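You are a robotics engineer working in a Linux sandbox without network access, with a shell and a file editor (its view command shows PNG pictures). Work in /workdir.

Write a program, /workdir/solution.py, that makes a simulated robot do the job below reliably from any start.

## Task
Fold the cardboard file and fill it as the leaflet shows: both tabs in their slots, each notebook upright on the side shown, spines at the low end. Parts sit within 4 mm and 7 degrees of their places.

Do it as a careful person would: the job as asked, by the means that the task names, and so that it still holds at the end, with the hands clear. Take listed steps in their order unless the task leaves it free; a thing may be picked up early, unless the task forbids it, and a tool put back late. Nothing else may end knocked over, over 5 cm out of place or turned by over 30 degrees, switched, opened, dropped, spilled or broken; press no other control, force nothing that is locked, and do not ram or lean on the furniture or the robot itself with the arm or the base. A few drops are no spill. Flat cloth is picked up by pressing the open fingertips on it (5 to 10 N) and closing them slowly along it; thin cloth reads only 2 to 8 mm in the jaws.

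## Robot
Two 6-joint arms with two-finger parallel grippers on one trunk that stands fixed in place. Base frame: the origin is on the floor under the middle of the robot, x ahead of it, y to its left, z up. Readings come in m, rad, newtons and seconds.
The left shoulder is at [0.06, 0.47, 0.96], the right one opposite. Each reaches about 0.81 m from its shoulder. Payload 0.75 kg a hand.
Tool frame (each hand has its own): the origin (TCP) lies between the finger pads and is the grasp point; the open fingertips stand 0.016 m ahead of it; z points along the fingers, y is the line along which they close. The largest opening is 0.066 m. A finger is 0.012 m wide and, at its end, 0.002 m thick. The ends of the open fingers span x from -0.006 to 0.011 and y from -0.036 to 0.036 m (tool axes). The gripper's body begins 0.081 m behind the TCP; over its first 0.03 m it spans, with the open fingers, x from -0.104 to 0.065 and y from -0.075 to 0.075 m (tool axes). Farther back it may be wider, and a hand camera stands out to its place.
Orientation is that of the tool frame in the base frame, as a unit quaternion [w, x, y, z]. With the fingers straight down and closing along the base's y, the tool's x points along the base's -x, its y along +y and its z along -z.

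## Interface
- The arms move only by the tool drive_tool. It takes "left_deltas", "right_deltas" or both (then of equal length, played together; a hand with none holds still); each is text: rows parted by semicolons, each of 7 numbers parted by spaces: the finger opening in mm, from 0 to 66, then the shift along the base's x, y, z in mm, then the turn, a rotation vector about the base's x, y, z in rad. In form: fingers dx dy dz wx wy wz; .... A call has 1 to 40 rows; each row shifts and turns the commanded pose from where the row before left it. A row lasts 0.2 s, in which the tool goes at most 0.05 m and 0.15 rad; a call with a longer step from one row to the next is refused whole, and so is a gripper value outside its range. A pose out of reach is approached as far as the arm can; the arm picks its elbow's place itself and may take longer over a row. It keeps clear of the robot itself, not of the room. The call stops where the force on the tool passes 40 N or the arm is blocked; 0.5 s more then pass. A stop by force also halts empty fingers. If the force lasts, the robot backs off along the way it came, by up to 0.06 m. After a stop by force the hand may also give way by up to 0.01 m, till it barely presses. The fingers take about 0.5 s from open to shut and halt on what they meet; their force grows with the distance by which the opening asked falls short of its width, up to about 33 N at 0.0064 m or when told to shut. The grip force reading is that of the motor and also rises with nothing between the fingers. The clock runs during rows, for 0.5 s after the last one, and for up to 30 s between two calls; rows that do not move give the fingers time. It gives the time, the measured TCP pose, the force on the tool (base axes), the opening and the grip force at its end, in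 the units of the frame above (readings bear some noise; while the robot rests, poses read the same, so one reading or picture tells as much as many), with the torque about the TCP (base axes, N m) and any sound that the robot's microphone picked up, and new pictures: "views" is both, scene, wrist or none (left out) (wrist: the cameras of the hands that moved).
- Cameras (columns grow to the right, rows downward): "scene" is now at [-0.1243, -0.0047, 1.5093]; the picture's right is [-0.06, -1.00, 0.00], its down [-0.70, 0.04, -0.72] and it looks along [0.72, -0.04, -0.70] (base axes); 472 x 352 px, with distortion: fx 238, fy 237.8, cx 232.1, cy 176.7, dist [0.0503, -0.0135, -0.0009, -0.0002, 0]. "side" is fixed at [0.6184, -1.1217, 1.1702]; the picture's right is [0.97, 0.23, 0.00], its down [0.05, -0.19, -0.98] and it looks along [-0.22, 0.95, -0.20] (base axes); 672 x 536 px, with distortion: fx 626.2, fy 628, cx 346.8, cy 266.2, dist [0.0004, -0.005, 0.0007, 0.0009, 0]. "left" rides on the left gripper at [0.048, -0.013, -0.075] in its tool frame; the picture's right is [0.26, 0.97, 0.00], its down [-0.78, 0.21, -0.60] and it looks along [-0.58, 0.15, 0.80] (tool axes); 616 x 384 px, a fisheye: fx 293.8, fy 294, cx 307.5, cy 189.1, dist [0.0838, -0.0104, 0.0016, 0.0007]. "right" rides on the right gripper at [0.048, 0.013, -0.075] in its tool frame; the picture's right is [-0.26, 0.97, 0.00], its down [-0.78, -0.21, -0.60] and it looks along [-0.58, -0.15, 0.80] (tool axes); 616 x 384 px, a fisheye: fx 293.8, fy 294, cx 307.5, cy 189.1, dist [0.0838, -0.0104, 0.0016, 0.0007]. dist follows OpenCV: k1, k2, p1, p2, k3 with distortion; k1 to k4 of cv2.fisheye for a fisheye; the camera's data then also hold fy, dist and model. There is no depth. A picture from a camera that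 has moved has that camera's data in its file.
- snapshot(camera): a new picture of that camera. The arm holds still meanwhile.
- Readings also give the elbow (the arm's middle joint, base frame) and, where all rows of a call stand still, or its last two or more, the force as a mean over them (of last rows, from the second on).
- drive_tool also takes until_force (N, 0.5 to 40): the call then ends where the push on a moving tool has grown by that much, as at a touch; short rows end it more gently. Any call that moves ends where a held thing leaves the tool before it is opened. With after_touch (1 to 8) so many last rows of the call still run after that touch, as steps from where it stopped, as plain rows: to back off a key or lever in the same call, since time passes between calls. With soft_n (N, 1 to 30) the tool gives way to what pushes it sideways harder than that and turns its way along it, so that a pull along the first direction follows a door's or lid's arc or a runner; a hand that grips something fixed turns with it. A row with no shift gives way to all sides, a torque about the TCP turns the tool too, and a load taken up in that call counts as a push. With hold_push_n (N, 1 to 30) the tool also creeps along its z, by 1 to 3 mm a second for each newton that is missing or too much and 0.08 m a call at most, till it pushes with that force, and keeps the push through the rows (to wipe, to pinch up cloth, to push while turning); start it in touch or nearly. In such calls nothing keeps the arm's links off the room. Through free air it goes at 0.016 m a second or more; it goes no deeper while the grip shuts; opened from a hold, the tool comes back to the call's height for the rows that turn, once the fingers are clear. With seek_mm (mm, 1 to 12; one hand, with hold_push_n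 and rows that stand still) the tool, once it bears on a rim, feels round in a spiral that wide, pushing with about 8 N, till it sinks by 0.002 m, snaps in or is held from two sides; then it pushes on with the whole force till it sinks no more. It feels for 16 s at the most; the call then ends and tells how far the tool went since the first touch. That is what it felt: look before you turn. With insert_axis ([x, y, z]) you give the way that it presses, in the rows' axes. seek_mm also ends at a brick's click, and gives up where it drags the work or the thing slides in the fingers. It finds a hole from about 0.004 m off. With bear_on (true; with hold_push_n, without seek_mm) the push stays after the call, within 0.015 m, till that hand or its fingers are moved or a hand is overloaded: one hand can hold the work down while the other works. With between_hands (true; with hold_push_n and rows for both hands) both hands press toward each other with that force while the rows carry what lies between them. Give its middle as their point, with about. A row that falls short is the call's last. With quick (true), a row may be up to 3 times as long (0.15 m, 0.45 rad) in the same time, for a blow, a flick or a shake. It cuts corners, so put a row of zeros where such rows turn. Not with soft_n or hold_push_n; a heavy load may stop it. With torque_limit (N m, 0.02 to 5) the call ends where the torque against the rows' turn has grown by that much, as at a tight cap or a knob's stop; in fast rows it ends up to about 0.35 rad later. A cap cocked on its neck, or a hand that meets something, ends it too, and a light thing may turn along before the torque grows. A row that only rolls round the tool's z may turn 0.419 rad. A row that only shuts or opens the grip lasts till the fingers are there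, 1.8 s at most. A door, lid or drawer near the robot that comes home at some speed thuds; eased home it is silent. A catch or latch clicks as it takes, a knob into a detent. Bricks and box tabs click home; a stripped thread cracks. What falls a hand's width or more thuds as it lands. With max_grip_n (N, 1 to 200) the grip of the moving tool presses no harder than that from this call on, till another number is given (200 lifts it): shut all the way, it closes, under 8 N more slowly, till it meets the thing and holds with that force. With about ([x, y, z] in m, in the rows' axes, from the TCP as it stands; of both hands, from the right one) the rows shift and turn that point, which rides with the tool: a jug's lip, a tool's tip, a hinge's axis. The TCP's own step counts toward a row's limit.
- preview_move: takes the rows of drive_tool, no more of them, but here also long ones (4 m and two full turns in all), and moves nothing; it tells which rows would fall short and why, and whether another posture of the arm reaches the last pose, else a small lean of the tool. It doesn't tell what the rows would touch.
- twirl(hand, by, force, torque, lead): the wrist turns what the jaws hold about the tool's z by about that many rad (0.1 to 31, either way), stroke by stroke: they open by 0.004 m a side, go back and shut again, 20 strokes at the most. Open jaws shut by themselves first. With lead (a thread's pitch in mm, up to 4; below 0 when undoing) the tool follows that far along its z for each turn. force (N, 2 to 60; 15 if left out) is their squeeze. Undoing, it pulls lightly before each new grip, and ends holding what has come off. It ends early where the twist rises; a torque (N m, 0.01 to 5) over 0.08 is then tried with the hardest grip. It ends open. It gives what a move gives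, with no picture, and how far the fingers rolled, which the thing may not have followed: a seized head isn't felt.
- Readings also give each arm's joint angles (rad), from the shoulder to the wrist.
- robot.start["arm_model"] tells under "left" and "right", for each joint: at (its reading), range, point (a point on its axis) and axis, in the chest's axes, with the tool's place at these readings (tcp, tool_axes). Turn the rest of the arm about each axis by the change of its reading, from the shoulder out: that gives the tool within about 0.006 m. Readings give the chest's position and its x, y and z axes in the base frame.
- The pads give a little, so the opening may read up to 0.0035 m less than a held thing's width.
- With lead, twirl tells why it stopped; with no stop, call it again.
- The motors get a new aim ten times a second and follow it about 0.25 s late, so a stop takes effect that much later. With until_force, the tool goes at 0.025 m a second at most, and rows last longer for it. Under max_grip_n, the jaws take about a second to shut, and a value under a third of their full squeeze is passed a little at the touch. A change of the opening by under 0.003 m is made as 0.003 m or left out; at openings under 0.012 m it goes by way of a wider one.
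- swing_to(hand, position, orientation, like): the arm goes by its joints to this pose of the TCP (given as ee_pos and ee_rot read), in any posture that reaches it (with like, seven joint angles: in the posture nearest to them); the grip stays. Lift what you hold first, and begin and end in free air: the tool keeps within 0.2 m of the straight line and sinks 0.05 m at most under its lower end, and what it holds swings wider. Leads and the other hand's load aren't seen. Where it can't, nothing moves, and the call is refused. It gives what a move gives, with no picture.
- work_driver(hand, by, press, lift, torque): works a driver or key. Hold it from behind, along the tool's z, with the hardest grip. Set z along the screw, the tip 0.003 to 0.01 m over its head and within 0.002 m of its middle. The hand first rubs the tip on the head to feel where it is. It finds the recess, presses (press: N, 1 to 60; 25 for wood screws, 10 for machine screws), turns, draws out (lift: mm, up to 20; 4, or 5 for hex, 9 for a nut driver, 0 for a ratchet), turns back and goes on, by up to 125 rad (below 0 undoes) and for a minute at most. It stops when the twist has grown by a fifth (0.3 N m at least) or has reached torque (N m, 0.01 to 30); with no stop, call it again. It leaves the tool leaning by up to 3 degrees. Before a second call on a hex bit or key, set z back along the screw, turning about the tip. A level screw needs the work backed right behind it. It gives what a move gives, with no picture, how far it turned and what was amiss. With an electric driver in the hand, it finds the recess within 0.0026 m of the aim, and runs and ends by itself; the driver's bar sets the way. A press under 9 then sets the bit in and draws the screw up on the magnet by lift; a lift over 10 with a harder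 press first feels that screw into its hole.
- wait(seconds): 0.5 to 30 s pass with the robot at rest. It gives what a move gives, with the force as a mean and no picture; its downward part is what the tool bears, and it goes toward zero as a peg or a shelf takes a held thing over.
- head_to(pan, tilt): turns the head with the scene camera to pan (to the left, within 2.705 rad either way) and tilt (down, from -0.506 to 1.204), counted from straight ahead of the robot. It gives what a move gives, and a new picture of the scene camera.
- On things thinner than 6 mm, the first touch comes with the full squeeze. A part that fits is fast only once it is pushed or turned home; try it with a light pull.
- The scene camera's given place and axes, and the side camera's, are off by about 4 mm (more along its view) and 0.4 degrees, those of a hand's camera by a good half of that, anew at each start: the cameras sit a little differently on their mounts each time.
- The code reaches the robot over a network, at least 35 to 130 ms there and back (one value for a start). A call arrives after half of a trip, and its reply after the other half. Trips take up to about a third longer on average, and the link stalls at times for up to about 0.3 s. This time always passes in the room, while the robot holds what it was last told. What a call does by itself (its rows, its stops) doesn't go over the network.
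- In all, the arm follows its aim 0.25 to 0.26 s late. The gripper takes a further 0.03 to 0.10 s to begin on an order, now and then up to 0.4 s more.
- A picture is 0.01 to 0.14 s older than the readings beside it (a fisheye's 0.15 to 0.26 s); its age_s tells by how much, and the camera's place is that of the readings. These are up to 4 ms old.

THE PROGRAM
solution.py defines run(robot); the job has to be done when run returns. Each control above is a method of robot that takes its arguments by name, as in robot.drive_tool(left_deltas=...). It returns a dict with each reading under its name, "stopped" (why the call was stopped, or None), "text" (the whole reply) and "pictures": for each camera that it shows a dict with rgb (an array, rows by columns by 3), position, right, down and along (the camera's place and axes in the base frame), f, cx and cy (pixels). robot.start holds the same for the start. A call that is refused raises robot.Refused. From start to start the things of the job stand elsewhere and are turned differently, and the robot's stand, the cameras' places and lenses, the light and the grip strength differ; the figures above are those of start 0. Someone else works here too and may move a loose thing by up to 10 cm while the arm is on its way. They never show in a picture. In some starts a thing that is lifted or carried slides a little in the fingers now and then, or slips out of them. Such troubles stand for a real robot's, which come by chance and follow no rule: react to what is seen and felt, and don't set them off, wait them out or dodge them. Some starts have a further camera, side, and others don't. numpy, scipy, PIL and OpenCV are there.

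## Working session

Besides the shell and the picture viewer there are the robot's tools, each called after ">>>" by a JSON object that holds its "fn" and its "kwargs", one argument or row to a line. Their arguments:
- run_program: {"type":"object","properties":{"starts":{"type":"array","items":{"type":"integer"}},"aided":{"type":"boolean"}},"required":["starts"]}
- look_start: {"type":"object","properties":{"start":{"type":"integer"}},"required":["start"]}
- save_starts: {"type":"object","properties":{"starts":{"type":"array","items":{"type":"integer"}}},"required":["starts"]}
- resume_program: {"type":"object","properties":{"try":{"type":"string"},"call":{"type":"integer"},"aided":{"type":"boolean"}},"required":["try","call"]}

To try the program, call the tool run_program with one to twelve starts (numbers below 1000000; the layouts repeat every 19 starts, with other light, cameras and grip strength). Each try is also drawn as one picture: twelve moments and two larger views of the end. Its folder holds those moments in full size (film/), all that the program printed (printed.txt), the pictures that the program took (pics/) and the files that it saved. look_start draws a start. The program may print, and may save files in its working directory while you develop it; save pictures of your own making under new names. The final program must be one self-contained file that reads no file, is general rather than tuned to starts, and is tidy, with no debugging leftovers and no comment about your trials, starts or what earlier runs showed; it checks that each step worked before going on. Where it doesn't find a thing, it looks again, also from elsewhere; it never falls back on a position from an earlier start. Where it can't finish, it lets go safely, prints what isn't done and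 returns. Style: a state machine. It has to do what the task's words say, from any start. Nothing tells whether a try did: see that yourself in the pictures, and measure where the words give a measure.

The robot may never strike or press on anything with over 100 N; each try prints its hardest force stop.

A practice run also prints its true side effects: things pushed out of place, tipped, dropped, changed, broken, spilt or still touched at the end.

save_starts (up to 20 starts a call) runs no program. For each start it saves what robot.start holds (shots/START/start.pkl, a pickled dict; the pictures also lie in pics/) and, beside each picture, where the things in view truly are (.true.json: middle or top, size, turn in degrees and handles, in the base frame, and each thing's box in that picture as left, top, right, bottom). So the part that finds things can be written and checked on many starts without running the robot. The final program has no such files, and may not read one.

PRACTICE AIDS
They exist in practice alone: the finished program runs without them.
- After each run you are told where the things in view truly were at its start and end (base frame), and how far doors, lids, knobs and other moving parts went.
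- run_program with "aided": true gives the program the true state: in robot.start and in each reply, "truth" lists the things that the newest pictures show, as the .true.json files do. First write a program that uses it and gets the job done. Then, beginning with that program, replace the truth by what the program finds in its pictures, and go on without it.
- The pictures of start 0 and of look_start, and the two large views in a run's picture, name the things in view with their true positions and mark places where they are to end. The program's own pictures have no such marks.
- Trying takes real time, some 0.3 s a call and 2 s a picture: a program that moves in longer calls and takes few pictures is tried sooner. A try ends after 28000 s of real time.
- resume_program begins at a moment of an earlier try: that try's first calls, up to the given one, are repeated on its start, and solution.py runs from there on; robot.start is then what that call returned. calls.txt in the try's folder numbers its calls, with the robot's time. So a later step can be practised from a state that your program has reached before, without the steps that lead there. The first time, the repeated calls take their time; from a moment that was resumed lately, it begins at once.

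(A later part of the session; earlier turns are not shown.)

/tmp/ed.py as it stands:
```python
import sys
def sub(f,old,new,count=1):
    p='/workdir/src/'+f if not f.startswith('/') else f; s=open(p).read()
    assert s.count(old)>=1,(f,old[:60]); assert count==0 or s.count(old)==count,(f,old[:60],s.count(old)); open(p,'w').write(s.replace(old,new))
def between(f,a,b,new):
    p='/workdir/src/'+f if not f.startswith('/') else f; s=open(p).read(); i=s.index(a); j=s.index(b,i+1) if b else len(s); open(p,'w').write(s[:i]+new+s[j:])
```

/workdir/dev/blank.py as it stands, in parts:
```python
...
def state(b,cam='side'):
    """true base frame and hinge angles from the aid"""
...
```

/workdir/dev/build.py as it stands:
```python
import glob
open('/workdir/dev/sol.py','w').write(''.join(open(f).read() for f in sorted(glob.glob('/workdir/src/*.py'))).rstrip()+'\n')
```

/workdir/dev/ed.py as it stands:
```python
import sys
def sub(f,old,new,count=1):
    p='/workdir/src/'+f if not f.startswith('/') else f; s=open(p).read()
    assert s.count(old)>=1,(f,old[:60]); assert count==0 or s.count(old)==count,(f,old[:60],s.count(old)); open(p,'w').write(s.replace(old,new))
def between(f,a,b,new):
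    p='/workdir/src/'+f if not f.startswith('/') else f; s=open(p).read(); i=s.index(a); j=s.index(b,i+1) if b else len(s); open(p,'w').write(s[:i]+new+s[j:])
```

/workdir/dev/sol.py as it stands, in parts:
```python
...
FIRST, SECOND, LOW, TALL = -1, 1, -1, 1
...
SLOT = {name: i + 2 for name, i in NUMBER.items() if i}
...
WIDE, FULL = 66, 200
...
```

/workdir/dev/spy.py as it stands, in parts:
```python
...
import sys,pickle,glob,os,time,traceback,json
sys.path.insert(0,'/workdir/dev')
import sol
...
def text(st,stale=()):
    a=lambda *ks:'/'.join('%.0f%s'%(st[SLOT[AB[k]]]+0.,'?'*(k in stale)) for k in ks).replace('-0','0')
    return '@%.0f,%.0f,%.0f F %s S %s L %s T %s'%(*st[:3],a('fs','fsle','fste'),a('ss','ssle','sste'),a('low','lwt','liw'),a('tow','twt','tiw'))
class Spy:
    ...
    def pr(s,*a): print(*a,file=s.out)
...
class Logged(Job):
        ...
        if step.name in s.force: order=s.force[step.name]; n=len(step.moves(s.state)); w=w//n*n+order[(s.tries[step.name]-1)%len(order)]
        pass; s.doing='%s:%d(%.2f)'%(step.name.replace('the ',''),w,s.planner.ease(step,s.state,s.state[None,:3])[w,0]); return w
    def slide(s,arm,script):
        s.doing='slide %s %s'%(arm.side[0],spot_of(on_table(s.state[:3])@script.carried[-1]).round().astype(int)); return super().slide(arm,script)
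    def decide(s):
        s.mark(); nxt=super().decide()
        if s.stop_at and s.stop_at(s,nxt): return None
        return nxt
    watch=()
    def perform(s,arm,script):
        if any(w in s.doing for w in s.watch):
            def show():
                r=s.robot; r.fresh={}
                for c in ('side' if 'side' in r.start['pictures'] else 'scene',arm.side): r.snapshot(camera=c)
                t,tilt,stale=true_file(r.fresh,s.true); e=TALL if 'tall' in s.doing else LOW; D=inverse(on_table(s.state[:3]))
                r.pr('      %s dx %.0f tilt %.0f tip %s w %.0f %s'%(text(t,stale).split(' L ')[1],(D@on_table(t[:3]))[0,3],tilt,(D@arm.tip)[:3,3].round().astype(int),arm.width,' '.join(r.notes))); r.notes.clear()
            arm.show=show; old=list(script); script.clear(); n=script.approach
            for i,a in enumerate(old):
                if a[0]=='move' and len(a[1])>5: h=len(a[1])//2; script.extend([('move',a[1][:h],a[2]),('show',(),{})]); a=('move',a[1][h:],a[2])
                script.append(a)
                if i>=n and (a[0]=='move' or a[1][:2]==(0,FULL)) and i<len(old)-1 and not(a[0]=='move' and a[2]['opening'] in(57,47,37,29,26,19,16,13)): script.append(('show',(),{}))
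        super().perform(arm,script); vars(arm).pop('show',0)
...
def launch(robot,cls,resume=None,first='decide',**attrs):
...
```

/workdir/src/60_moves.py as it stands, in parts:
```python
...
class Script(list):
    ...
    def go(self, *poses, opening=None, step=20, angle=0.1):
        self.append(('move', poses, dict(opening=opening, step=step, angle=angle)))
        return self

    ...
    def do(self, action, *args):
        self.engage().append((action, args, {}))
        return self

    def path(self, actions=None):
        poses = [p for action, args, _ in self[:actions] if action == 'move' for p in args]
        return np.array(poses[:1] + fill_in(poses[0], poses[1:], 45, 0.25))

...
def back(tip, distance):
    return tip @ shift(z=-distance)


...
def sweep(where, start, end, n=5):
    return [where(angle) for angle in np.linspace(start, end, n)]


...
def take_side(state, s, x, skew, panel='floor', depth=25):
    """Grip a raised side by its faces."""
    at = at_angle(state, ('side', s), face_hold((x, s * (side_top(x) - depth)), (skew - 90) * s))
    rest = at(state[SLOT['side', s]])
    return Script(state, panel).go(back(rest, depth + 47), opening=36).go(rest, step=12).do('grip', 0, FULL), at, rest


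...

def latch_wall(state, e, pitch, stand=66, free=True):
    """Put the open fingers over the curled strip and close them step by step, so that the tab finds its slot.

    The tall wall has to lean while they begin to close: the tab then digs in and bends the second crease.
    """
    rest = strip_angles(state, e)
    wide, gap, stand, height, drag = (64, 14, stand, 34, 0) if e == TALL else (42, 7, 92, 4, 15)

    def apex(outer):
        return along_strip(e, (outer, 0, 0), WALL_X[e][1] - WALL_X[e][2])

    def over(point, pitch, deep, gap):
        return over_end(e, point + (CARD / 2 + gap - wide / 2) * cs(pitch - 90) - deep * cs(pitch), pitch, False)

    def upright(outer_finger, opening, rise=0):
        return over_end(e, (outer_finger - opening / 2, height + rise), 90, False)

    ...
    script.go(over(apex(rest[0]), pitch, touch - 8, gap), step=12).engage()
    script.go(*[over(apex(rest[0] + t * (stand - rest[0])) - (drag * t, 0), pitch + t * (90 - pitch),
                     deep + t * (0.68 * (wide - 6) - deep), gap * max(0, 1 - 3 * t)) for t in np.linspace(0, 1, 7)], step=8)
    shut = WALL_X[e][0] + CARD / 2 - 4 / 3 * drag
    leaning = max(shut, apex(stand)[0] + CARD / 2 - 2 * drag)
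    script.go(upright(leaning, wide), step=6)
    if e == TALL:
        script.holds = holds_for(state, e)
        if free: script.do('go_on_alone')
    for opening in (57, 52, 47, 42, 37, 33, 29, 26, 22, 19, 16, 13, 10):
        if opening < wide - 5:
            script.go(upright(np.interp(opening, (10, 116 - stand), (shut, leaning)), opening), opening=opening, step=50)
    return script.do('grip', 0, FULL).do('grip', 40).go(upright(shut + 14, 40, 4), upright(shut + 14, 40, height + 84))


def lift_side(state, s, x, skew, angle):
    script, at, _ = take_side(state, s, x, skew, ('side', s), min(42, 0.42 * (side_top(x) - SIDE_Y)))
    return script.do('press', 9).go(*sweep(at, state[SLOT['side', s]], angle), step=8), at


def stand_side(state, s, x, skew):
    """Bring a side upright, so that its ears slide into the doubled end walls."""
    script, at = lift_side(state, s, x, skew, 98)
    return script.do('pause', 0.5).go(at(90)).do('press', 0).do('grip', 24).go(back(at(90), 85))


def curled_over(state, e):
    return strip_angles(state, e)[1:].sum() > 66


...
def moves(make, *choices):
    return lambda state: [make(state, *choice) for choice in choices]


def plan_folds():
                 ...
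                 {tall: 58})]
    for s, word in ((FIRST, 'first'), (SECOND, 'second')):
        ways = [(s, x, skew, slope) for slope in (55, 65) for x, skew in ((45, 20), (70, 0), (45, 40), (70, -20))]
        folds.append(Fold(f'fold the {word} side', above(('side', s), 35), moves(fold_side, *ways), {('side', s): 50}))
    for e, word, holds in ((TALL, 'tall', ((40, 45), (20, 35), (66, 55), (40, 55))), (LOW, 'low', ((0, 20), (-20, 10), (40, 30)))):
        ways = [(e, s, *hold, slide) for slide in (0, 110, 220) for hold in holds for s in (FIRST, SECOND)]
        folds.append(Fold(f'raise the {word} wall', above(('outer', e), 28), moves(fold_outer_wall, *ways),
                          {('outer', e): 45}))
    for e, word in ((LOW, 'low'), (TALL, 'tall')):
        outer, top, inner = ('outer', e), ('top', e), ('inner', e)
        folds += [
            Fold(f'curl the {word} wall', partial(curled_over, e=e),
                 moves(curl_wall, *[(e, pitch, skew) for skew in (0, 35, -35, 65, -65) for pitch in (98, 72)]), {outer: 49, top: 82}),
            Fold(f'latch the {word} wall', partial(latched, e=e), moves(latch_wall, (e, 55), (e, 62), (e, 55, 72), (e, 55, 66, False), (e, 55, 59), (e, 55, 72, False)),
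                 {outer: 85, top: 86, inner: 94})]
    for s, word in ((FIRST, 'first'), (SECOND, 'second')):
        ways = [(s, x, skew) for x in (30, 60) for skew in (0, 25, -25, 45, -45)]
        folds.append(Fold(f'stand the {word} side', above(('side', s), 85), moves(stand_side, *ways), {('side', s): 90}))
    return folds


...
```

```bash
cd /workdir; cat src/50_room.py src/55_arm.py src/57_cal.py
```

```text
# ------------------------------------------------------------ room to move

TIP = shift(3.2, 0, 16)
FLIP = pose(rotation(np.pi * Z))
PLATFORM = (shift(-100, 0, 700), np.array([275, 620, 130]))
# Balls round the gripper's body, its neck and its open fingers, from the fingertips: x, y, z and radius.
BODY = np.array([(-3, -55, -111, 26), (-3, 55, -111, 26), (-3, 0, -111, 26), (-83, 0, -116, 30), (45, 0, -94, 22),
                 (-3, 0, -156, 40), (-3, 0, -216, 45)], float)
GRIPPER = np.vstack([BODY, (0, 0, -61, 20)])
SHUT_HAND = np.vstack([GRIPPER, (0, 0, -10, 20)])
OPEN_HAND = np.vstack([GRIPPER, [(0, s * y, z, r) for s in (-1, 1) for y, z, r in ((35, -6, 8), (44, -45, 18))]])


def body_balls(tips):
    """The balls of the gripper's body at some poses, either way round."""
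    centres = carry(np.array([tips, tips @ FLIP]), BODY[:, :3])
    return np.concatenate([centres, centres[..., :1] * 0 + BODY[:, 3:]], -1).reshape(-1, 4)


def ball_gaps(these, those):
    return np.linalg.norm(these[..., None, :3] - those[:, :3], axis=-1) - these[..., 3:] - those[:, 3]


class Room:
    """What stands round the file, and where the table is bare."""

    CORNER, CELL = np.array([100, -600]), 10

    def __init__(self):
        self.things = {'platform': PLATFORM}
        self.bare = np.ones((90, 140), bool)
        self.books = {}
        self.file_states = []

    def put(self, book, frame):
        self.books[book.name], self.things[book.name] = frame, standing(frame, book.size)

    def without(self, *names):
        other = copy(self)
        other.things = {name: box for name, box in self.things.items() if name not in names}
        return other

    def clearance(self, points):
        return np.min([box_distance(points, *box) for box in self.things.values()], 0)

    def distance(self, points):
        """As clearance, but also from the table and from the file in any state that it may be in."""
        cards = [card_distance(state, points).min(-1) for state in self.file_states]
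        return np.min([self.clearance(points), points[..., 2] - TABLE, *cards], 0)

    def holds(self, shape, spots, gap=14):
        """Whether the points of a shape fit at these spots: on bare table, and clear of everything."""
        points = carry(on_table(spots), shape)
        cells = np.round((points[:, shape[:, 2] < 30, :2] - self.CORNER) / self.CELL).astype(int)
        cells = np.clip(cells, 0, np.array(self.bare.shape) - 1)
        return self.bare[cells[..., 0], cells[..., 1]].all(1) & (self.clearance(points).min(1) > gap)


class Reach:
    """An arm's kinematics with the errors of this robot: of its stand, its joints and its camera's mount."""

    SPREAD = np.array([10, 10, 5, 0.0055, 0.0055, 0.02] + [0.003] * 3 + [0.04] * 3 + [2.6] * 3 + [0.0026] * 3)

    def __init__(self, side, errors=np.zeros(18)):
        self.side, self.errors, self.offsets = side, errors, errors[6:12]
        self.stand = shift(*SHOULDER[side]) @ twist(errors[:6]) @ shift(*-SHOULDER[side])

    def tip(self, joints):
        return self.stand @ forward(self.side, joints + self.offsets) @ TIP

    def joints(self, tips):
        return solve(self.side, inverse(self.stand) @ tips @ inverse(TIP)) - self.offsets

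    def gaps(self, tips, room):
        """How near the gripper and the forearm come to things and to the shoulder, and how near to the table."""
        balls = carry(tips, SHUT_HAND[:, :3])
        floor = (balls[..., :-1, 2] - TABLE - GRIPPER[:, 3]).min(-1)
        shoulder = np.linalg.norm(balls[..., :2] - SHOULDER[self.side][:2], axis=-1) - 90
        shoulder += np.maximum(balls[..., 2] - 1000, 0)
        return (np.minimum(room.clearance(balls), shoulder) - SHUT_HAND[:, 3]).min(-1), floor

    def link_gaps(self, tips, points):
        """How near some points (..., k, 3) come to the middle lines of the arm's links."""
        wrist = carry(tips @ inverse(TIP), (0, 0, -HAND)) - SHOULDER[self.side]
        reach = np.hypot(wrist[..., :1], wrist[..., 1:2])
        lean = bend(reach, wrist[..., 2:])[0] + KINK
        elbow = UPPER_ARM * np.concatenate([np.sin(lean) * wrist[..., :2] / reach, np.cos(lean)], -1)
        links = [a + t * (b - a) for a, b in ((0, elbow), (elbow, wrist)) for t in np.linspace(0, 1, 7)]
        return np.min([np.linalg.norm(points - SHOULDER[self.side] - at[..., None, :], axis=-1).min(-1) for at in links], 0)

    def margins(self, paths, room, straightest=0.25):
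        """How easily paths (n, poses, 4, 4) are followed, by flip and wrist posture; in rad, 20 mm count 0.3."""
        out = []
        for tips in (paths, paths @ FLIP):
            q = self.joints(tips)
            margin = np.minimum(0.1 + np.minimum(q - LOWEST, HIGHEST - q).min(-1), abs(q[..., 4] + self.offsets[4]))
            margin = np.minimum(margin, q[..., 2] - KINK - straightest).min(-1)
            margin[abs(np.diff(q, axis=-2)).max((-1, -2), initial=0) > 1] = -1
            fair = margin.max(0) > 0
            things, floor = self.gaps(tips[fair], room)
            margin[:, fair] = np.minimum(margin[:, fair], np.minimum(0.015 * things, 0.1 + 0.03 * floor).min(-1))
            out.append(margin)
        return np.array(out)


# ------------------------------------------------------------------ an arm

WIDE, FULL = 66, 200
# The joints are soft and stick. What each falls short of its aim, in rad:
SAG = np.array([0, 2.9, 2, 10, 8, 0]) * 1e-3        # per N m of the arm's weight
GIVE = np.array([2.3, 2.9, 2, 10, 8, 0]) * 1e-3     # per N m of a push
STICK = np.array([3, 8, 9.5, 5, 6.5, 4.5]) * 1e-3   # against the way it turns
BIND = np.array([0, 1.2, 0, 0, 0, 0]) * 1e-3        # the same, per N m


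def raised(side, joints, height=1200):
    """The same posture with the wrist high above everything."""
    wrist = chain(side, joints)[2][3] - SHOULDER[side]
    high = joints.copy()
    high[1:3] = bend(np.clip(np.hypot(*wrist[:2]), 250, 450), max(height - SHOULDER[side][2], min(wrist[2], 370)))
    pitch = joints[4] + np.cos(joints[3]) * (joints - high)[1:3].sum()
    high[4] = np.clip(pitch, LOWEST[4] + 0.15, HIGHEST[4] - 0.15)
    return high


class Arm:
    """Takes the fingertips to poses in the base frame, aiming ahead by what the joints fall short."""

    def __init__(self, robot, side, room):
        self.robot, self.side, self.room = robot, side, room
        self.reach, self.reply, self.partner = Reach(side), robot.start, None
        picture = robot.start['pictures'][side]
        self.mount = inverse(self.read_pose()) @ camera_place(picture)
        self.lens = View(picture, self.mount, free_of_fingers(side))
        self.opening, self.push = WIDE, np.zeros(3)
        self.settle()

    def read(self, name):
        return self.reply[f'{self.side}_{name}']

    def read_pose(self):
        return pose(Rotation.from_quat(np.roll(self.read('ee_rot'), -1)).as_matrix(), 1000 * np.array(self.read('ee_pos')))

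    @property
    def joints(self):
        q = np.delete(self.read('joint angles'), 2)
        slopes, miss = jacobian(self.side, q), (self.read_pose() - forward(self.side, q))[:3, 3]
        return q + np.linalg.solve(slopes.T @ slopes + 2e4 * np.eye(6), slopes.T @ miss)

    @property
    def tip(self):
        return self.reach.tip(self.joints)

    @property
    def width(self):
        return 1000 * self.read('opening')

    def camera(self, joints, errors=None):
        reach = self.reach if errors is None else Reach(self.side, errors)
        return reach.tip(joints) @ inverse(TIP) @ self.mount @ twist(reach.errors[12:])

    def settle(self):
        self.goal, self.way = self.joints, np.zeros(6)
        self.aim = forward(self.side, self.lead())

    def lead(self):
        weight = weight_torque(self.side, self.goal)
        push = jacobian(self.side, self.goal).T @ self.push / 1000
        pushed = 0.6 * np.clip(push / 3, -1, 1)
        way = pushed + (1 - abs(pushed)) * self.way
        return self.goal - SAG * weight + GIVE * push + way * (STICK + BIND * abs(weight + push))

    def row(self, tip, opening):
        both = self.reach.joints(tip)
        joints = both[abs(both - self.goal).sum(1).argmin()]
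        self.way = np.clip(self.way + (joints - self.goal) / 0.0015, -1, 1)
        self.goal, self.opening = joints, min(opening, WIDE)
        led = forward(self.side, self.lead())
        way, turn = led[:3, 3] - self.aim[:3, 3], turn_between(self.aim, led)
        part = 1 / max(1, np.linalg.norm(way) / 49, np.linalg.norm(turn) / 0.148)
        self.aim = pose(rotation(part * turn) @ self.aim[:3, :3], self.aim[:3, 3] + part * way)
        return '%.1f %.3f %.3f %.3f %.6f %.6f %.6f' % (self.opening, *part * way, *part * turn)

    def drive(self, rows, **options):
        self.reply = self.robot.drive_tool(**{f'{self.side}_deltas': '; '.join(rows)}, **options)
        if self.reply['stopped'] or 'out of reach' in self.reply['text']:
            self.settle()
        return not self.reply['stopped']

    def move(self, *tips, opening=None, step=20, angle=0.1, **options):
        """Go through these poses; false if something is in the way."""
        plan, start = [], self.reach.tip(self.goal)
        for tip, width in zip(tips, np.broadcast_to(self.opening if opening is None else opening, len(tips))):
            plan += [(between, width) for between in fill_in(start, [tip], step, angle)]
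            start = tip
        while plan:
            if self.drive([self.row(*part) for part in plan[:40]], **options):
                plan = plan[40:]
            elif 'left the tool' in self.reply['text']:
                row = re.search(r'stopped in row (\d+)', self.reply['text'])
                plan = plan[int(row[1]) if row else 40:]
            else:
                return False
        return True

    def grip(self, opening, force=None, **options):
        self.opening = min(opening, WIDE)
        self.drive([f'{self.opening:.1f} 0 0 0 0 0 0'], **options, **({'max_grip_n': force} if force else {}))

    def press(self, newtons):
        """Lean on what is under the fingertips."""
        tip, before = self.reach.tip(self.goal), self.way
        torque = jacobian(self.side, self.goal).T @ (-newtons * Z) / 1000
        after = np.where(abs(GIVE * torque) > 0.001, np.sign(torque), before)
        rows = []
        for t in (0.25, 0.5, 0.75, 1):
            self.push, self.way = -t * newtons * Z, before + t * (after - before)
            rows.append(self.row(tip, self.opening))
        self.drive(rows)

    def loosen(self):
        self.push = np.zeros(3)
        self.move(shift(z=5) @ self.reach.tip(self.goal), opening=self.width + 8)

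    def pause(self, seconds):
        self.reply = self.robot.wait(seconds=seconds)

    def swing(self, joints, halvings=3):
        start = self.joints
        self.goal, self.way = joints, np.clip((joints - start) / 0.01, -1, 1)
        led = np.clip(self.lead(), LOWEST, HIGHEST)
        self.aim = forward(self.side, led)
        try:
            self.reply = self.robot.swing_to(
                hand=self.side, position=(self.aim[:3, 3] / 1000).tolist(), like=np.insert(led, 2, 0).tolist(),
                orientation=np.roll(Rotation.from_matrix(self.aim[:3, :3]).as_quat(), 1).tolist())
        except self.robot.Refused as refusal:
            self.settle()
            if not halvings:
                raise Trouble(f'the {self.side} arm may not swing there: {refusal}') from refusal
            self.swing((start + joints) / 2, halvings - 1)
            self.swing(joints, halvings - 1)
        if self.reply['stopped']:
            self.settle()
            raise Trouble(f'the {self.side} arm was stopped on its way')

    def slack(self, stops):
        """By how much the hand keeps farther from everything than it should, swinging on through these joint angles."""
        way = np.vstack([np.linspace(a, b, 16) for a, b in zip([self.goal, *stops], stops)])
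        balls = carry(np.array([self.reach.tip(joints) for joints in way]), OPEN_HAND[:, :3])
        other_hand = ball_gaps(np.insert(balls, 3, 0, -1), body_balls(self.partner.tip)).min(-1)
        gaps = (np.minimum(self.room.distance(balls), other_hand) - OPEN_HAND[:, 3]).min(1)
        near_ends = [gaps[i] - 3 + 0.15 * np.linalg.norm(balls - balls[i], axis=-1).max(1) for i in (0, -1)]
        return (gaps - np.minimum(np.minimum(*near_ends), 55)).min()

    def travel(self, joints):
        """Go to these joint angles by the shortest way that is clear."""
        rise, descend = raised(self.side, self.goal), raised(self.side, joints)
        both = self.reach.joints(shift(z=90) @ self.reach.tip(joints))
        over = np.clip(both[abs(both - joints).sum(1).argmin()], LOWEST + 0.05, HIGHEST - 0.05)
        routes = [[*leave, *arrive, joints] for leave in ([], [rise]) for arrive in ([], [over], [descend], [descend, over])]
        for stop in max(routes, key=lambda stops: min(self.slack(stops), 0) - 0.5 * len(stops)):
            self.swing(stop)

    def park(self):
        lean, elbow = bend(300, 340)
        for stop in (raised(self.side, self.goal, 1300), np.array([0, lean, elbow, 0, np.pi - 0.4 - lean - elbow, 0])):
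            if abs(stop - self.goal).max() > 0.05:
                self.swing(stop)

    def look(self):
        """A picture of the hand's camera; the fingers must be wide open."""
        self.grip(WIDE, views='wrist')
        return View(self.reply['pictures'][self.side], self.camera(self.joints), self.lens.usable)

# ------------------------------------------- choosing views, and calibration

# The outline of an open finger as the hand's camera sees it, in the tool frame.
FINGER = np.array([(11.32, 45.51, -4), (8.36, 33.11, 16), (-1.85, 33.03, 16), (-10.19, 35.26, -8)])


def viewpoints(arm, room, things, distances, chance, count):
    """Joint angles from which the hand's camera looks down on some points, the hand well clear of them."""
    n = 6000
    axes = (rotation(chance.uniform(-0.9, 0.9, (n, 3)) * (1, 1, 0)) @ rotation(np.pi * Y)
            @ rotation(chance.uniform(-np.pi, np.pi, (n, 1)) * Z))
    rays = axes @ arm.mount[:3, :3] @ unit((0, -0.2, 1))
    tips = pose(axes, things.mean(0) - rays * chance.uniform(*distances, (n, 1)) - axes @ arm.mount[:3, 3]) @ TIP
    tips = tips[(rays[:, 2] < -0.72) & (arm.reach.gaps(tips, room)[1] > 90)]
    balls = carry(tips, np.vstack([GRIPPER[:, :3], np.zeros(3)]))
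    tips = tips[np.linalg.norm(balls[:, :, None] - things, axis=-1).min((1, 2)) > 90]
    margins = arm.reach.margins(tips[:, None], room)[0]
    joints = arm.reach.joints(tips)[margins.argmax(0), np.arange(len(tips))]
    joints = joints[margins.max(0) > 0.3][:count]
    if not len(joints):
        raise Trouble(f'the {arm.side} hand finds no place to look from')
    return joints


def most_telling(candidates, slopes, count, start, effort=1.5):
    """A short tour of the candidates whose measurements together tell most; slopes are per usual error."""
    told = np.array([each_one.T @ each_one for each_one in map(slopes, candidates)])
    known, chosen, tour = np.eye(told.shape[-1]), [], [start]
    for _ in range(min(count, len(candidates))):
        far = abs(candidates[:, None] - [start, *candidates[chosen]]).max(-1).min(1)
        gain = np.linalg.slogdet(known + told)[1] - effort * far
        gain[chosen] = -np.inf
        chosen.append(gain.argmax())
        known = known + told[chosen[-1]]
    while chosen:
        tour.append(candidates[chosen.pop(abs(candidates[chosen] - tour[-1]).max(1).argmin())])
    return tour[1:]


def finger_outline(eye):
    points, across = [], []
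    for corners in (FINGER, FINGER * (1, -1, 1)):
        for a, b in zip(corners, corners[1:]):
            out = unit(np.cross(b - a, a - eye))
            points.extend(a + np.linspace(0.15, 0.85, 8)[:, None] * (b - a))
            across.extend([out * np.sign(out @ (a - corners.mean(0)))] * 8)
    return Contour(np.array(points), np.array(across), None, np.ones(len(points), bool))


def place_camera(view, image, outline, guesses, width, spread):
    """Correct a view's place by a known outline. Gives that measurement's weights, or None if it failed."""
    edge = outline(view.eye)
    sparse = Contour(edge.points[::3], edge.across[::3], None, None) if len(edge.points) > 100 else edge
    view.place = inverse(guesses[view.contrast(gaussian_filter(image, 1.3), sparse, guesses, width).argmax()]) @ view.place
    for reach in (10, 6, 4, 3, 3):
        edge = outline(view.eye)
        misses, found = view.find_edges(image, edge, reach)
        slopes = view.camera_slopes(edge)[found]
        view.place = view.place @ twist(robust_step(slopes, misses[found], spread, max(0.5, reach / 6)))
    good = abs(misses[found]) < 1
    if good.sum() < max(20, 0.6 * view.shows(view.project(edge.points)).sum()):
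        return None
    doubt = np.linalg.inv(slopes[good].T @ slopes[good] / 3 + 1e-9 * np.eye(6)) + np.diag([0.3] * 3 + [0.001] * 3) ** 2
    return np.linalg.cholesky(np.linalg.inv(doubt)).T


def error_slopes(place_with, errors):
    """How a camera twists for the usual amount of each of the arm's errors."""
    back_here = inverse(place_with(errors))
    return 100 * np.array([untwist(back_here @ place_with(errors + step)) for step in np.diag(Reach.SPREAD / 100)]).T


def fit_errors(sights):
    """The arm's errors from sights (place as a function of them, place seen, weights), and each sight's misfit."""
    usual = np.zeros(len(Reach.SPREAD))
    for _ in range(4):
        errors = usual * Reach.SPREAD
        slopes = np.vstack([weights @ error_slopes(place_with, errors) for place_with, _, weights in sights])
        misses = np.array([weights @ untwist(inverse(place_with(errors)) @ seen) for place_with, seen, weights in sights])
        usual += np.linalg.solve(slopes.T @ slopes + np.eye(len(usual)), slopes.T @ misses.ravel() - usual)
    return usual * Reach.SPREAD, np.linalg.norm(misses, axis=1)


def calibrate(arm, room, state, chance, count, distances):
    """Find an arm's errors by looking at the flat blank from many sides, and at its own fingers."""
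    def slopes(joints):
        view = arm.lens.moved_to(arm.camera(joints))
        edge = contour(state, view.eye)
        shown = view.shows(view.project(edge.points))
        per_error = error_slopes(partial(arm.camera, joints), arm.reach.errors)
        return view.camera_slopes(edge)[shown] @ per_error * max(0, shown.mean() - 0.35)

    steps, middle = grid(np.arange(-45, 46, 5), np.arange(-45, 46, 5), np.arange(-7.5, 8, 1.5)), on_table(state[:3])
    guesses = on_table(state[:3] + steps) @ inverse(middle)
    candidates = viewpoints(arm, room, carry(middle, shape_of(state)), distances, chance, 150)
    sights, lights = [], []
    for joints in most_telling(candidates, slopes, count, arm.goal, effort=0):
        arm.travel(joints)
        view = arm.look()
        lights.append(view.light)
        weights = place_camera(view, view.light + 1.5 * view.warmth, partial(contour, state), guesses, 5,
                               np.array([10] * 3 + [0.03] * 3))
        if weights is not None:
            sights.append((partial(arm.camera, arm.joints), view.place, weights))
    own = View(arm.lens.lens, arm.mount)
    weights = place_camera(own, -np.mean(lights, 0), finger_outline, pose(origin=grid(*[np.arange(-8, 9)] * 3)), 1,
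                           np.array([3] * 3 + [0.001] * 3))
    if weights is not None:
        sights.append((lambda errors: arm.mount @ twist(errors[12:]), own.place, weights))
    while len(sights) >= max(5, count - 2):
        errors, misfits = fit_errors(sights)
        if misfits.max() < 5:
            arm.reach = Reach(arm.side, errors)
            return
        del sights[misfits.argmax()]
    raise Trouble(f'the views of the {arm.side} hand do not agree')
```

```bash
cd /workdir; ls runs/075_start17/film | head -30; sed -n 470,492p runs/075_start17/calls.txt | cut -c1-200
```

```text
00_0s.png
01_17s.png
02_73s.png
03_108s.png
04_155s.png
05_249s.png
06_345s.png
07_526s.png
08_615s.png
09_731s.png
10_903s.png
11_1012s.png
470 843.3 s swing_to
471 844.1 s drive_tool
472 846.8 s swing_to
473 847.5 s drive_tool
474 848.6 s drive_tool
475 849.4 s drive_tool
476 851.6 s drive_tool
477 852.6 s drive_tool
478 854.0 s drive_tool
479 857.2 s drive_tool
480 858.2 s wait
481 859.2 s drive_tool
482 860.6 s drive_tool
483 862.5 s drive_tool
484 864.0 s drive_tool
485 865.6 s drive_tool
486 869.3 s swing_to
487 870.1 s drive_tool
488 872.6 s swing_to
489 873.4 s drive_tool
490 876.6 s swing_to
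491 877.5 s drive_tool
492 878.5 s drive_tool
```

View /workdir/runs/075_start17/film.png

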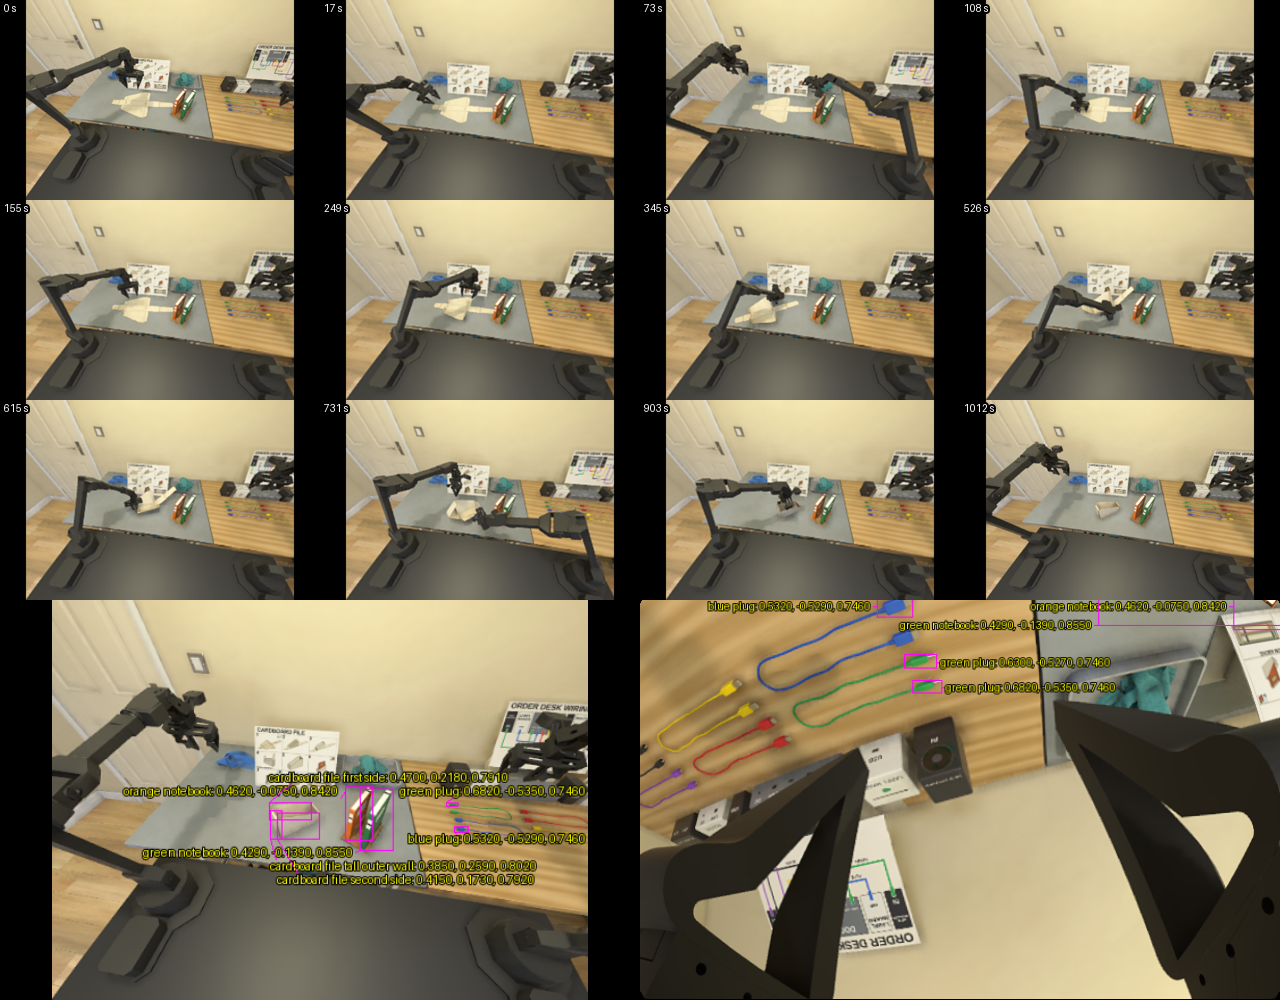

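```bash
cd /workdir; cat > dev/e1.py <<'EOF'
import sys; sys.path.insert(0,'/workdir/dev')
from ed import *
f='60_moves.py'
sub(f,"def latch_wall(state, e, pitch, stand=66, free=True):","def latch_wall(state, e, pitch, stand):")
sub(f,"wide, gap, stand, height, drag = (64, 14, stand, 34, 0) if e == TALL else (42, 7, 92, 4, 15)","wide, gap, height, drag = (64, 14, 34, 0) if e == TALL else (42, 7, 4, 15)")
sub(f,"        if free: script.do('go_on_alone')\n","        script.do('go_on_alone')\n")
sub(f,"""    return script.do('grip', 0, FULL).do('grip', 40).go(upright(shut + 14, 40, 4), upright(shut + 14, 40, height + 84))
""","""    script.do('grip', 0, FULL)
    if e == TALL:
        script.do('grip', 14).do('grip', 0, 5).go(upright(shut, 10, -7), step=2).do('pause', 0.5)
        for opening in (13, 16, 19, 22, 26):
            script.do('grip', opening, FULL)
    clear = shut + (24 if e == TALL else 14)
    return script.do('grip', 40).go(upright(clear, 40, 4), upright(clear, 40, height + 84))
""")
sub(f,"moves(latch_wall, (e, 55), (e, 62), (e, 55, 72), (e, 55, 66, False), (e, 55, 59), (e, 55, 72, False))","moves(latch_wall, *[(e, pitch, stand) for pitch in (55, 62) for stand in stands])")
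sub(f,"for e, word in ((LOW, 'low'), (TALL, 'tall')):\n        outer","for e, word, stands in ((LOW, 'low', (92,)), (TALL, 'tall', (62, 66, 58))):\n        outer")
between(f,"def lift_side(","def curled_over(",'''def stand_side(state, s, x, skew, most=98, depth=42):
    """Bring a side upright, so that its ears slide into the doubled end walls."""
    script, at, _ = take_side(state, s, x, skew, ('side', s), depth)
    script.do('press', 9).go(*sweep(at, state[SLOT['side', s]], most), step=8).do('pause', 0.5)
    return script.go(at(90)).do('press', 0).do('grip', 24).go(back(at(90), depth + 43))


''')
sub(f,"ways = [(s, x, skew) for x in (30, 60) for skew in (0, 25, -25, 45, -45)]","ways = [(s, 30, skew, most, depth) for skew in (0, 25, -25) for most, depth in ((98, 42), (91, 42), (98, 22), (91, 22))]")
f='/workdir/dev/spy.py'
sub(f,"r.pr('      %s dx %.0f tilt %.0f tip %s w %.0f %s'%(text(t,stale).split(' L ')[1],","r.pr('      %s dx %.0f tilt %.0f tip %s w %.0f %s'%(text(t,stale).split(' L ')[0][13:] if 'stand' in s.doing else text(t,stale).split(' T ')[1],")
sub(f,"if i>=n and (a[0]=='move' or a[1][:2]==(0,FULL)) and i<len(old)-1 and not(a[0]=='move' and a[2]['opening'] in(57,47,37,29,26,19,16,13)): script.append(('show',(),{}))","if s.shown(i,n,len(old),a): script.append(('show',(),{}))")
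sub(f,"    watch=()\n","    watch=()\n    def shown(s,i,n,N,a): return (i>=N-11 and (a[0]=='pause' or a[1][:1] in((0,),(19,),(40,)) if a[0]!='move' else False)) if 'latch' in s.doing else i>=n and (a[0]=='move' or a[0]=='grip')\n")
sub(f,"if a[0]=='move' and len(a[1])>5:","if a[0]=='move' and len(a[1])>50:")
EOF
python3 dev/e1.py; grep -n "lift_side" src/*.py; python3 dev/build.py; ls runs/075_start17/mark* | tail -12
cat > solution.py <<'EOF'
import sys; sys.path.insert(0,'/workdir/dev')
from spy import *
def run(robot): launch(robot,Aided,resume=('075_start17',453),first='inspect',watch=('stand',),MOST_TRIES=4,MOST_TROUBLES=3,force={'stand the first side':[0,2,1,3],'stand the second side':[0,1,3,3]})
EOF
```

```text
runs/075_start17/mark393.pkl
runs/075_start17/mark453.pkl
runs/075_start17/mark472.pkl
runs/075_start17/mark48.pkl
runs/075_start17/mark490.pkl
runs/075_start17/mark508.pkl
runs/075_start17/mark526.pkl
runs/075_start17/mark544.pkl
runs/075_start17/mark563.pkl
runs/075_start17/mark582.pkl
runs/075_start17/mark65.pkl
runs/075_start17/mark85.pkl
```

>>> {"fn": "resume_program", "kwargs": {
  "try": "075_start17",
  "call": 453,
  "aided": true
}}

```text
start 17: the program ran to its end; ended at 1910 s after 568 calls; force stops 1, the hardest at 60 N; side effects: none; picture: runs/076_start17/film.png
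truly, at the start (base frame, m): cardboard file middle [0.476, 0.315, 0.741], turned -85.0 degrees; orange notebook middle [0.462, -0.075, 0.842], turned -27.0 degrees; green notebook middle [0.429, -0.139, 0.855], turned -27.0 degrees; cardboard file first side tall ear middle [0.395, 0.2, 0.741], turned to 0.0 degrees (shut 90.0, open 0.0); cardboard file first side middle [0.395, 0.297, 0.741], turned to -0.0 degrees (shut 90.0, open 0.0); blue plug middle [0.532, -0.529, 0.746], turned 0.0 degrees; cardboard file tall outer wall middle [0.489, 0.158, 0.741], turned to 0.0 degrees (shut 90.0, open 0.0); cardboard file first side low ear middle [0.408, 0.417, 0.741], turned to 0.0 degrees (shut 90.0, open 0.0); cardboard file tall wall top middle [0.495, 0.094, 0.741], turned to -0.0 degrees (shut 90.0, open 0.0); green plug middle [0.63, -0.527, 0.746], turned 0.0 degrees; cardboard file second side middle [0.558, 0.311, 0.741], turned to -0.0 degrees (shut 90.0, open 0.0); cardboard file low outer wall middle [0.465, 0.441, 0.741], turned to 0.0 degrees (shut 90.0, open 0.0); cardboard file second side tall ear middle [0.574, 0.216, 0.741], turned to 0.0 degrees (shut 90.0, open 0.0); cardboard file low wall top middle [0.462, 0.474, 0.741], turned to -0.0 degrees (shut 90.0, open 0.0); cardboard file second side low ear middle [0.525, 0.427, 0.741], turned to 0.0 degrees (shut 90.0, open 0.0); cardboard file tall inner wall middle [0.5, 0.032, 0.741], turned to -0.0 degrees (shut 90.0, open 0.0)
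truly, at the end (base frame, m): cardboard file middle [0.492, 0.258, 0.741], turned 60.0 degrees; orange notebook middle [0.462, -0.074, 0.842], turned -27.0 degrees; green notebook middle [0.429, -0.139, 0.855], turned -27.0 degrees; cardboard file tall wall top middle [0.585, 0.419, 0.824], turned to 95.9 degrees (shut 90.0, open 0.0); cardboard file second side tall ear middle [0.483, 0.38, 0.788], turned to 58.1 degrees (shut 90.0, open 0.0); cardboard file tall inner wall middle [0.556, 0.367, 0.809], turned to 59.1 degrees (shut 90.0, open 0.0); cardboard file tall outer wall middle [0.564, 0.382, 0.782], turned to 41.2 degrees (shut 90.0, open 0.0); cardboard file second side middle [0.438, 0.303, 0.773], turned to 39.6 degrees (shut 90.0, open 0.0); blue plug middle [0.532, -0.529, 0.746], turned 0.0 degrees; cardboard file first side tall ear middle [0.604, 0.31, 0.786], turned to 58.0 degrees (shut 90.0, open 0.0); green plug middle [0.63, -0.527, 0.746], turned 0.0 degrees; cardboard file first side middle [0.56, 0.233, 0.772], turned to 37.8 degrees (shut 90.0, open 0.0); cardboard file low wall top middle [0.441, 0.168, 0.799], turned to 88.9 degrees (shut 90.0, open 0.0); cardboard file second side low ear middle [0.406, 0.197, 0.769], turned to 80.5 degrees (shut 90.0, open 0.0)
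truly, parts that move: cardboard file first side tall ear turns from 90 (shut) to 0 (open) degrees: 0 at the start, 0 to 108.5 on the way, 58 at the end; cardboard file first side turns from 90 (shut) to 0 (open) degrees: -0 at the start, -0 to 94 on the way, 37.8 at the end; cardboard file tall outer wall turns from 90 (shut) to 0 (open) degrees: 0 at the start, -1.8 to 88.1 on the way, 41.2 at the end; cardboard file first side low ear turns from 90 (shut) to 0 (open) degrees: 0 at the start, 0 to 135.8 on the way, 80.5 at the end; cardboard file tall wall top turns from 90 (shut) to 0 (open) degrees: -0 at the start, -0.1 to 157.4 on the way, 95.9 at the end; cardboard file second side turns from 90 (shut) to 0 (open) degrees: -0 at the start, -0 to 95.7 on the way, 39.6 at the end; cardboard file low outer wall turns from 90 (shut) to 0 (open) degrees: 0 at the start, -2.4 to 103.1 on the way, 80.3 at the end; cardboard file second side tall ear turns from 90 (shut) to 0 (open) degrees: 0 at the start, 0 to 108.7 on the way, 58.1 at the end
```

```bash
cd /workdir; dev/o . | cut -c1-150 | head -30; dev/o . | tail -3
```

```text
076_start17
 5 (look) @481,300,-82 F 0/73/0 S 0/37/0 L 0/0/96? T 0/0/0 
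 23 slide l [ 440 380 -100] @436,379,-99 F 0/73/0 S 0/37/0 L 0/0/0 T 0/0/0 
 41 lift 1 side:0(0.42) @436,379,-99 F 22/73/0 S 1/37/0 L 1/0/0 T 0/0/0 
 62 crease 1 tall ear:1(0.51) @443,371,-102 F 21/73/58 S 0/37/0 L 0/0/0 T 0/0/0 
 83 crease 2 low ear:0(0.37) @445,374,-102 F 21/73/58 S 0/73/0 L 0/0/0 T 0/0/0 
 101 lift 2 side:4(0.34) @444,376,-103 F 21/73/58 S 17/73/0 L 1/0/0 T 0/0/0 
 121 crease 2 tall ear:1(0.31) @441,374,-101 F 21/73/58 S 16/73/58 L 0/0/0 T 0/0/0 
 143 fold 1 side:6(0.30) @443,373,-100 F 48/73/58 S 16/73/58 L 1/0/0 T 0/0/0 
 161 slide l [420 280 -60] @419,281,-59 F 48/73/58 S 16/73/58 L 1/0/0 T 0/0/0? 
 183 fold 2 side:4(0.30) @419,277,-61 F 46/73/58 S 50/72/58 L 0/1/0 T 0/0/0? slip
 200 slide l [500 200 -70] @501,200,-70 F 46/73/58 S 50/72/58 L 1/0/0 T 0/0/0 
 218 raise tall:18(0.42) @501,203,-70 F 46/73/58 S 44/72/58 L 0/0/0 T 35/1/1 
 236 raise low:14(0.29) @503,202,-69 F 46/73/58 S 44/73/58 L 47/1/1 T 37/1/1 
 267 curl low:1(0.34) @506,202,-70 F 46/60/58 S 44/59/58 L 54/79/2 T 37/1/1 
 291 latch low:1(0.60) @510,182,-70 F 45/84/58 S 44/84/58 L 84/82/97 T 34/1/1 slip slip click
 310 slide l [440 200 140] @450,193,143 F 43/83/58 S 44/83/58 L 83/82/97 T 36/1/1 REFUSED swing_to it found no way there; nothing moved
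 341 curl tall:6(0.26) @453,193,143 F 43/83/58 S 44/83/58 L 83/82/97 T 45/84/2 
 359 slide l [400 220 130] @400,219,130 F 43/83/58 S 44/83/58 L 83/82/97 T 45/84/2 
 409 latch tall:1(0.27) @427,191,130 F 43/83/58 S 44/83/58 L 83/82/97 T 46/98/52 slip slip
 461 latch tall:2(0.22) @458,162,130 F 41/82/58 S 41/82/58 L 81/82/97 T 46/98/59 slip
 477 slide l [440 180 120] @442,183,120 F 41/82/58 S 41/82/58 L 81/82/97 T 46/98/59 
 527 latch tall:3(0.27) @460,157,119 F 38/73/58 S 39/73/58 L 52/82/55 T 45/97/60 click
 543 slide l [480 240 60] @481,241,60 F 38/73/58 S 40/73/58 L 52/82/55 T 43/97/60 
 567 latch low:0(0.42) @492,258,60 F 38/80/58 S 40/80/58 L 80/89/90 T 41/96/59 click
END (look) sim 1910 real 1504
 543 slide l [480 240 60] @481,241,60 F 38/73/58 S 40/73/58 L 52/82/55 T 43/97/60 
 567 latch low:0(0.42) @492,258,60 F 38/80/58 S 40/80/58 L 80/89/90 T 41/96/59 click
END (look) sim 1910 real 1504
```

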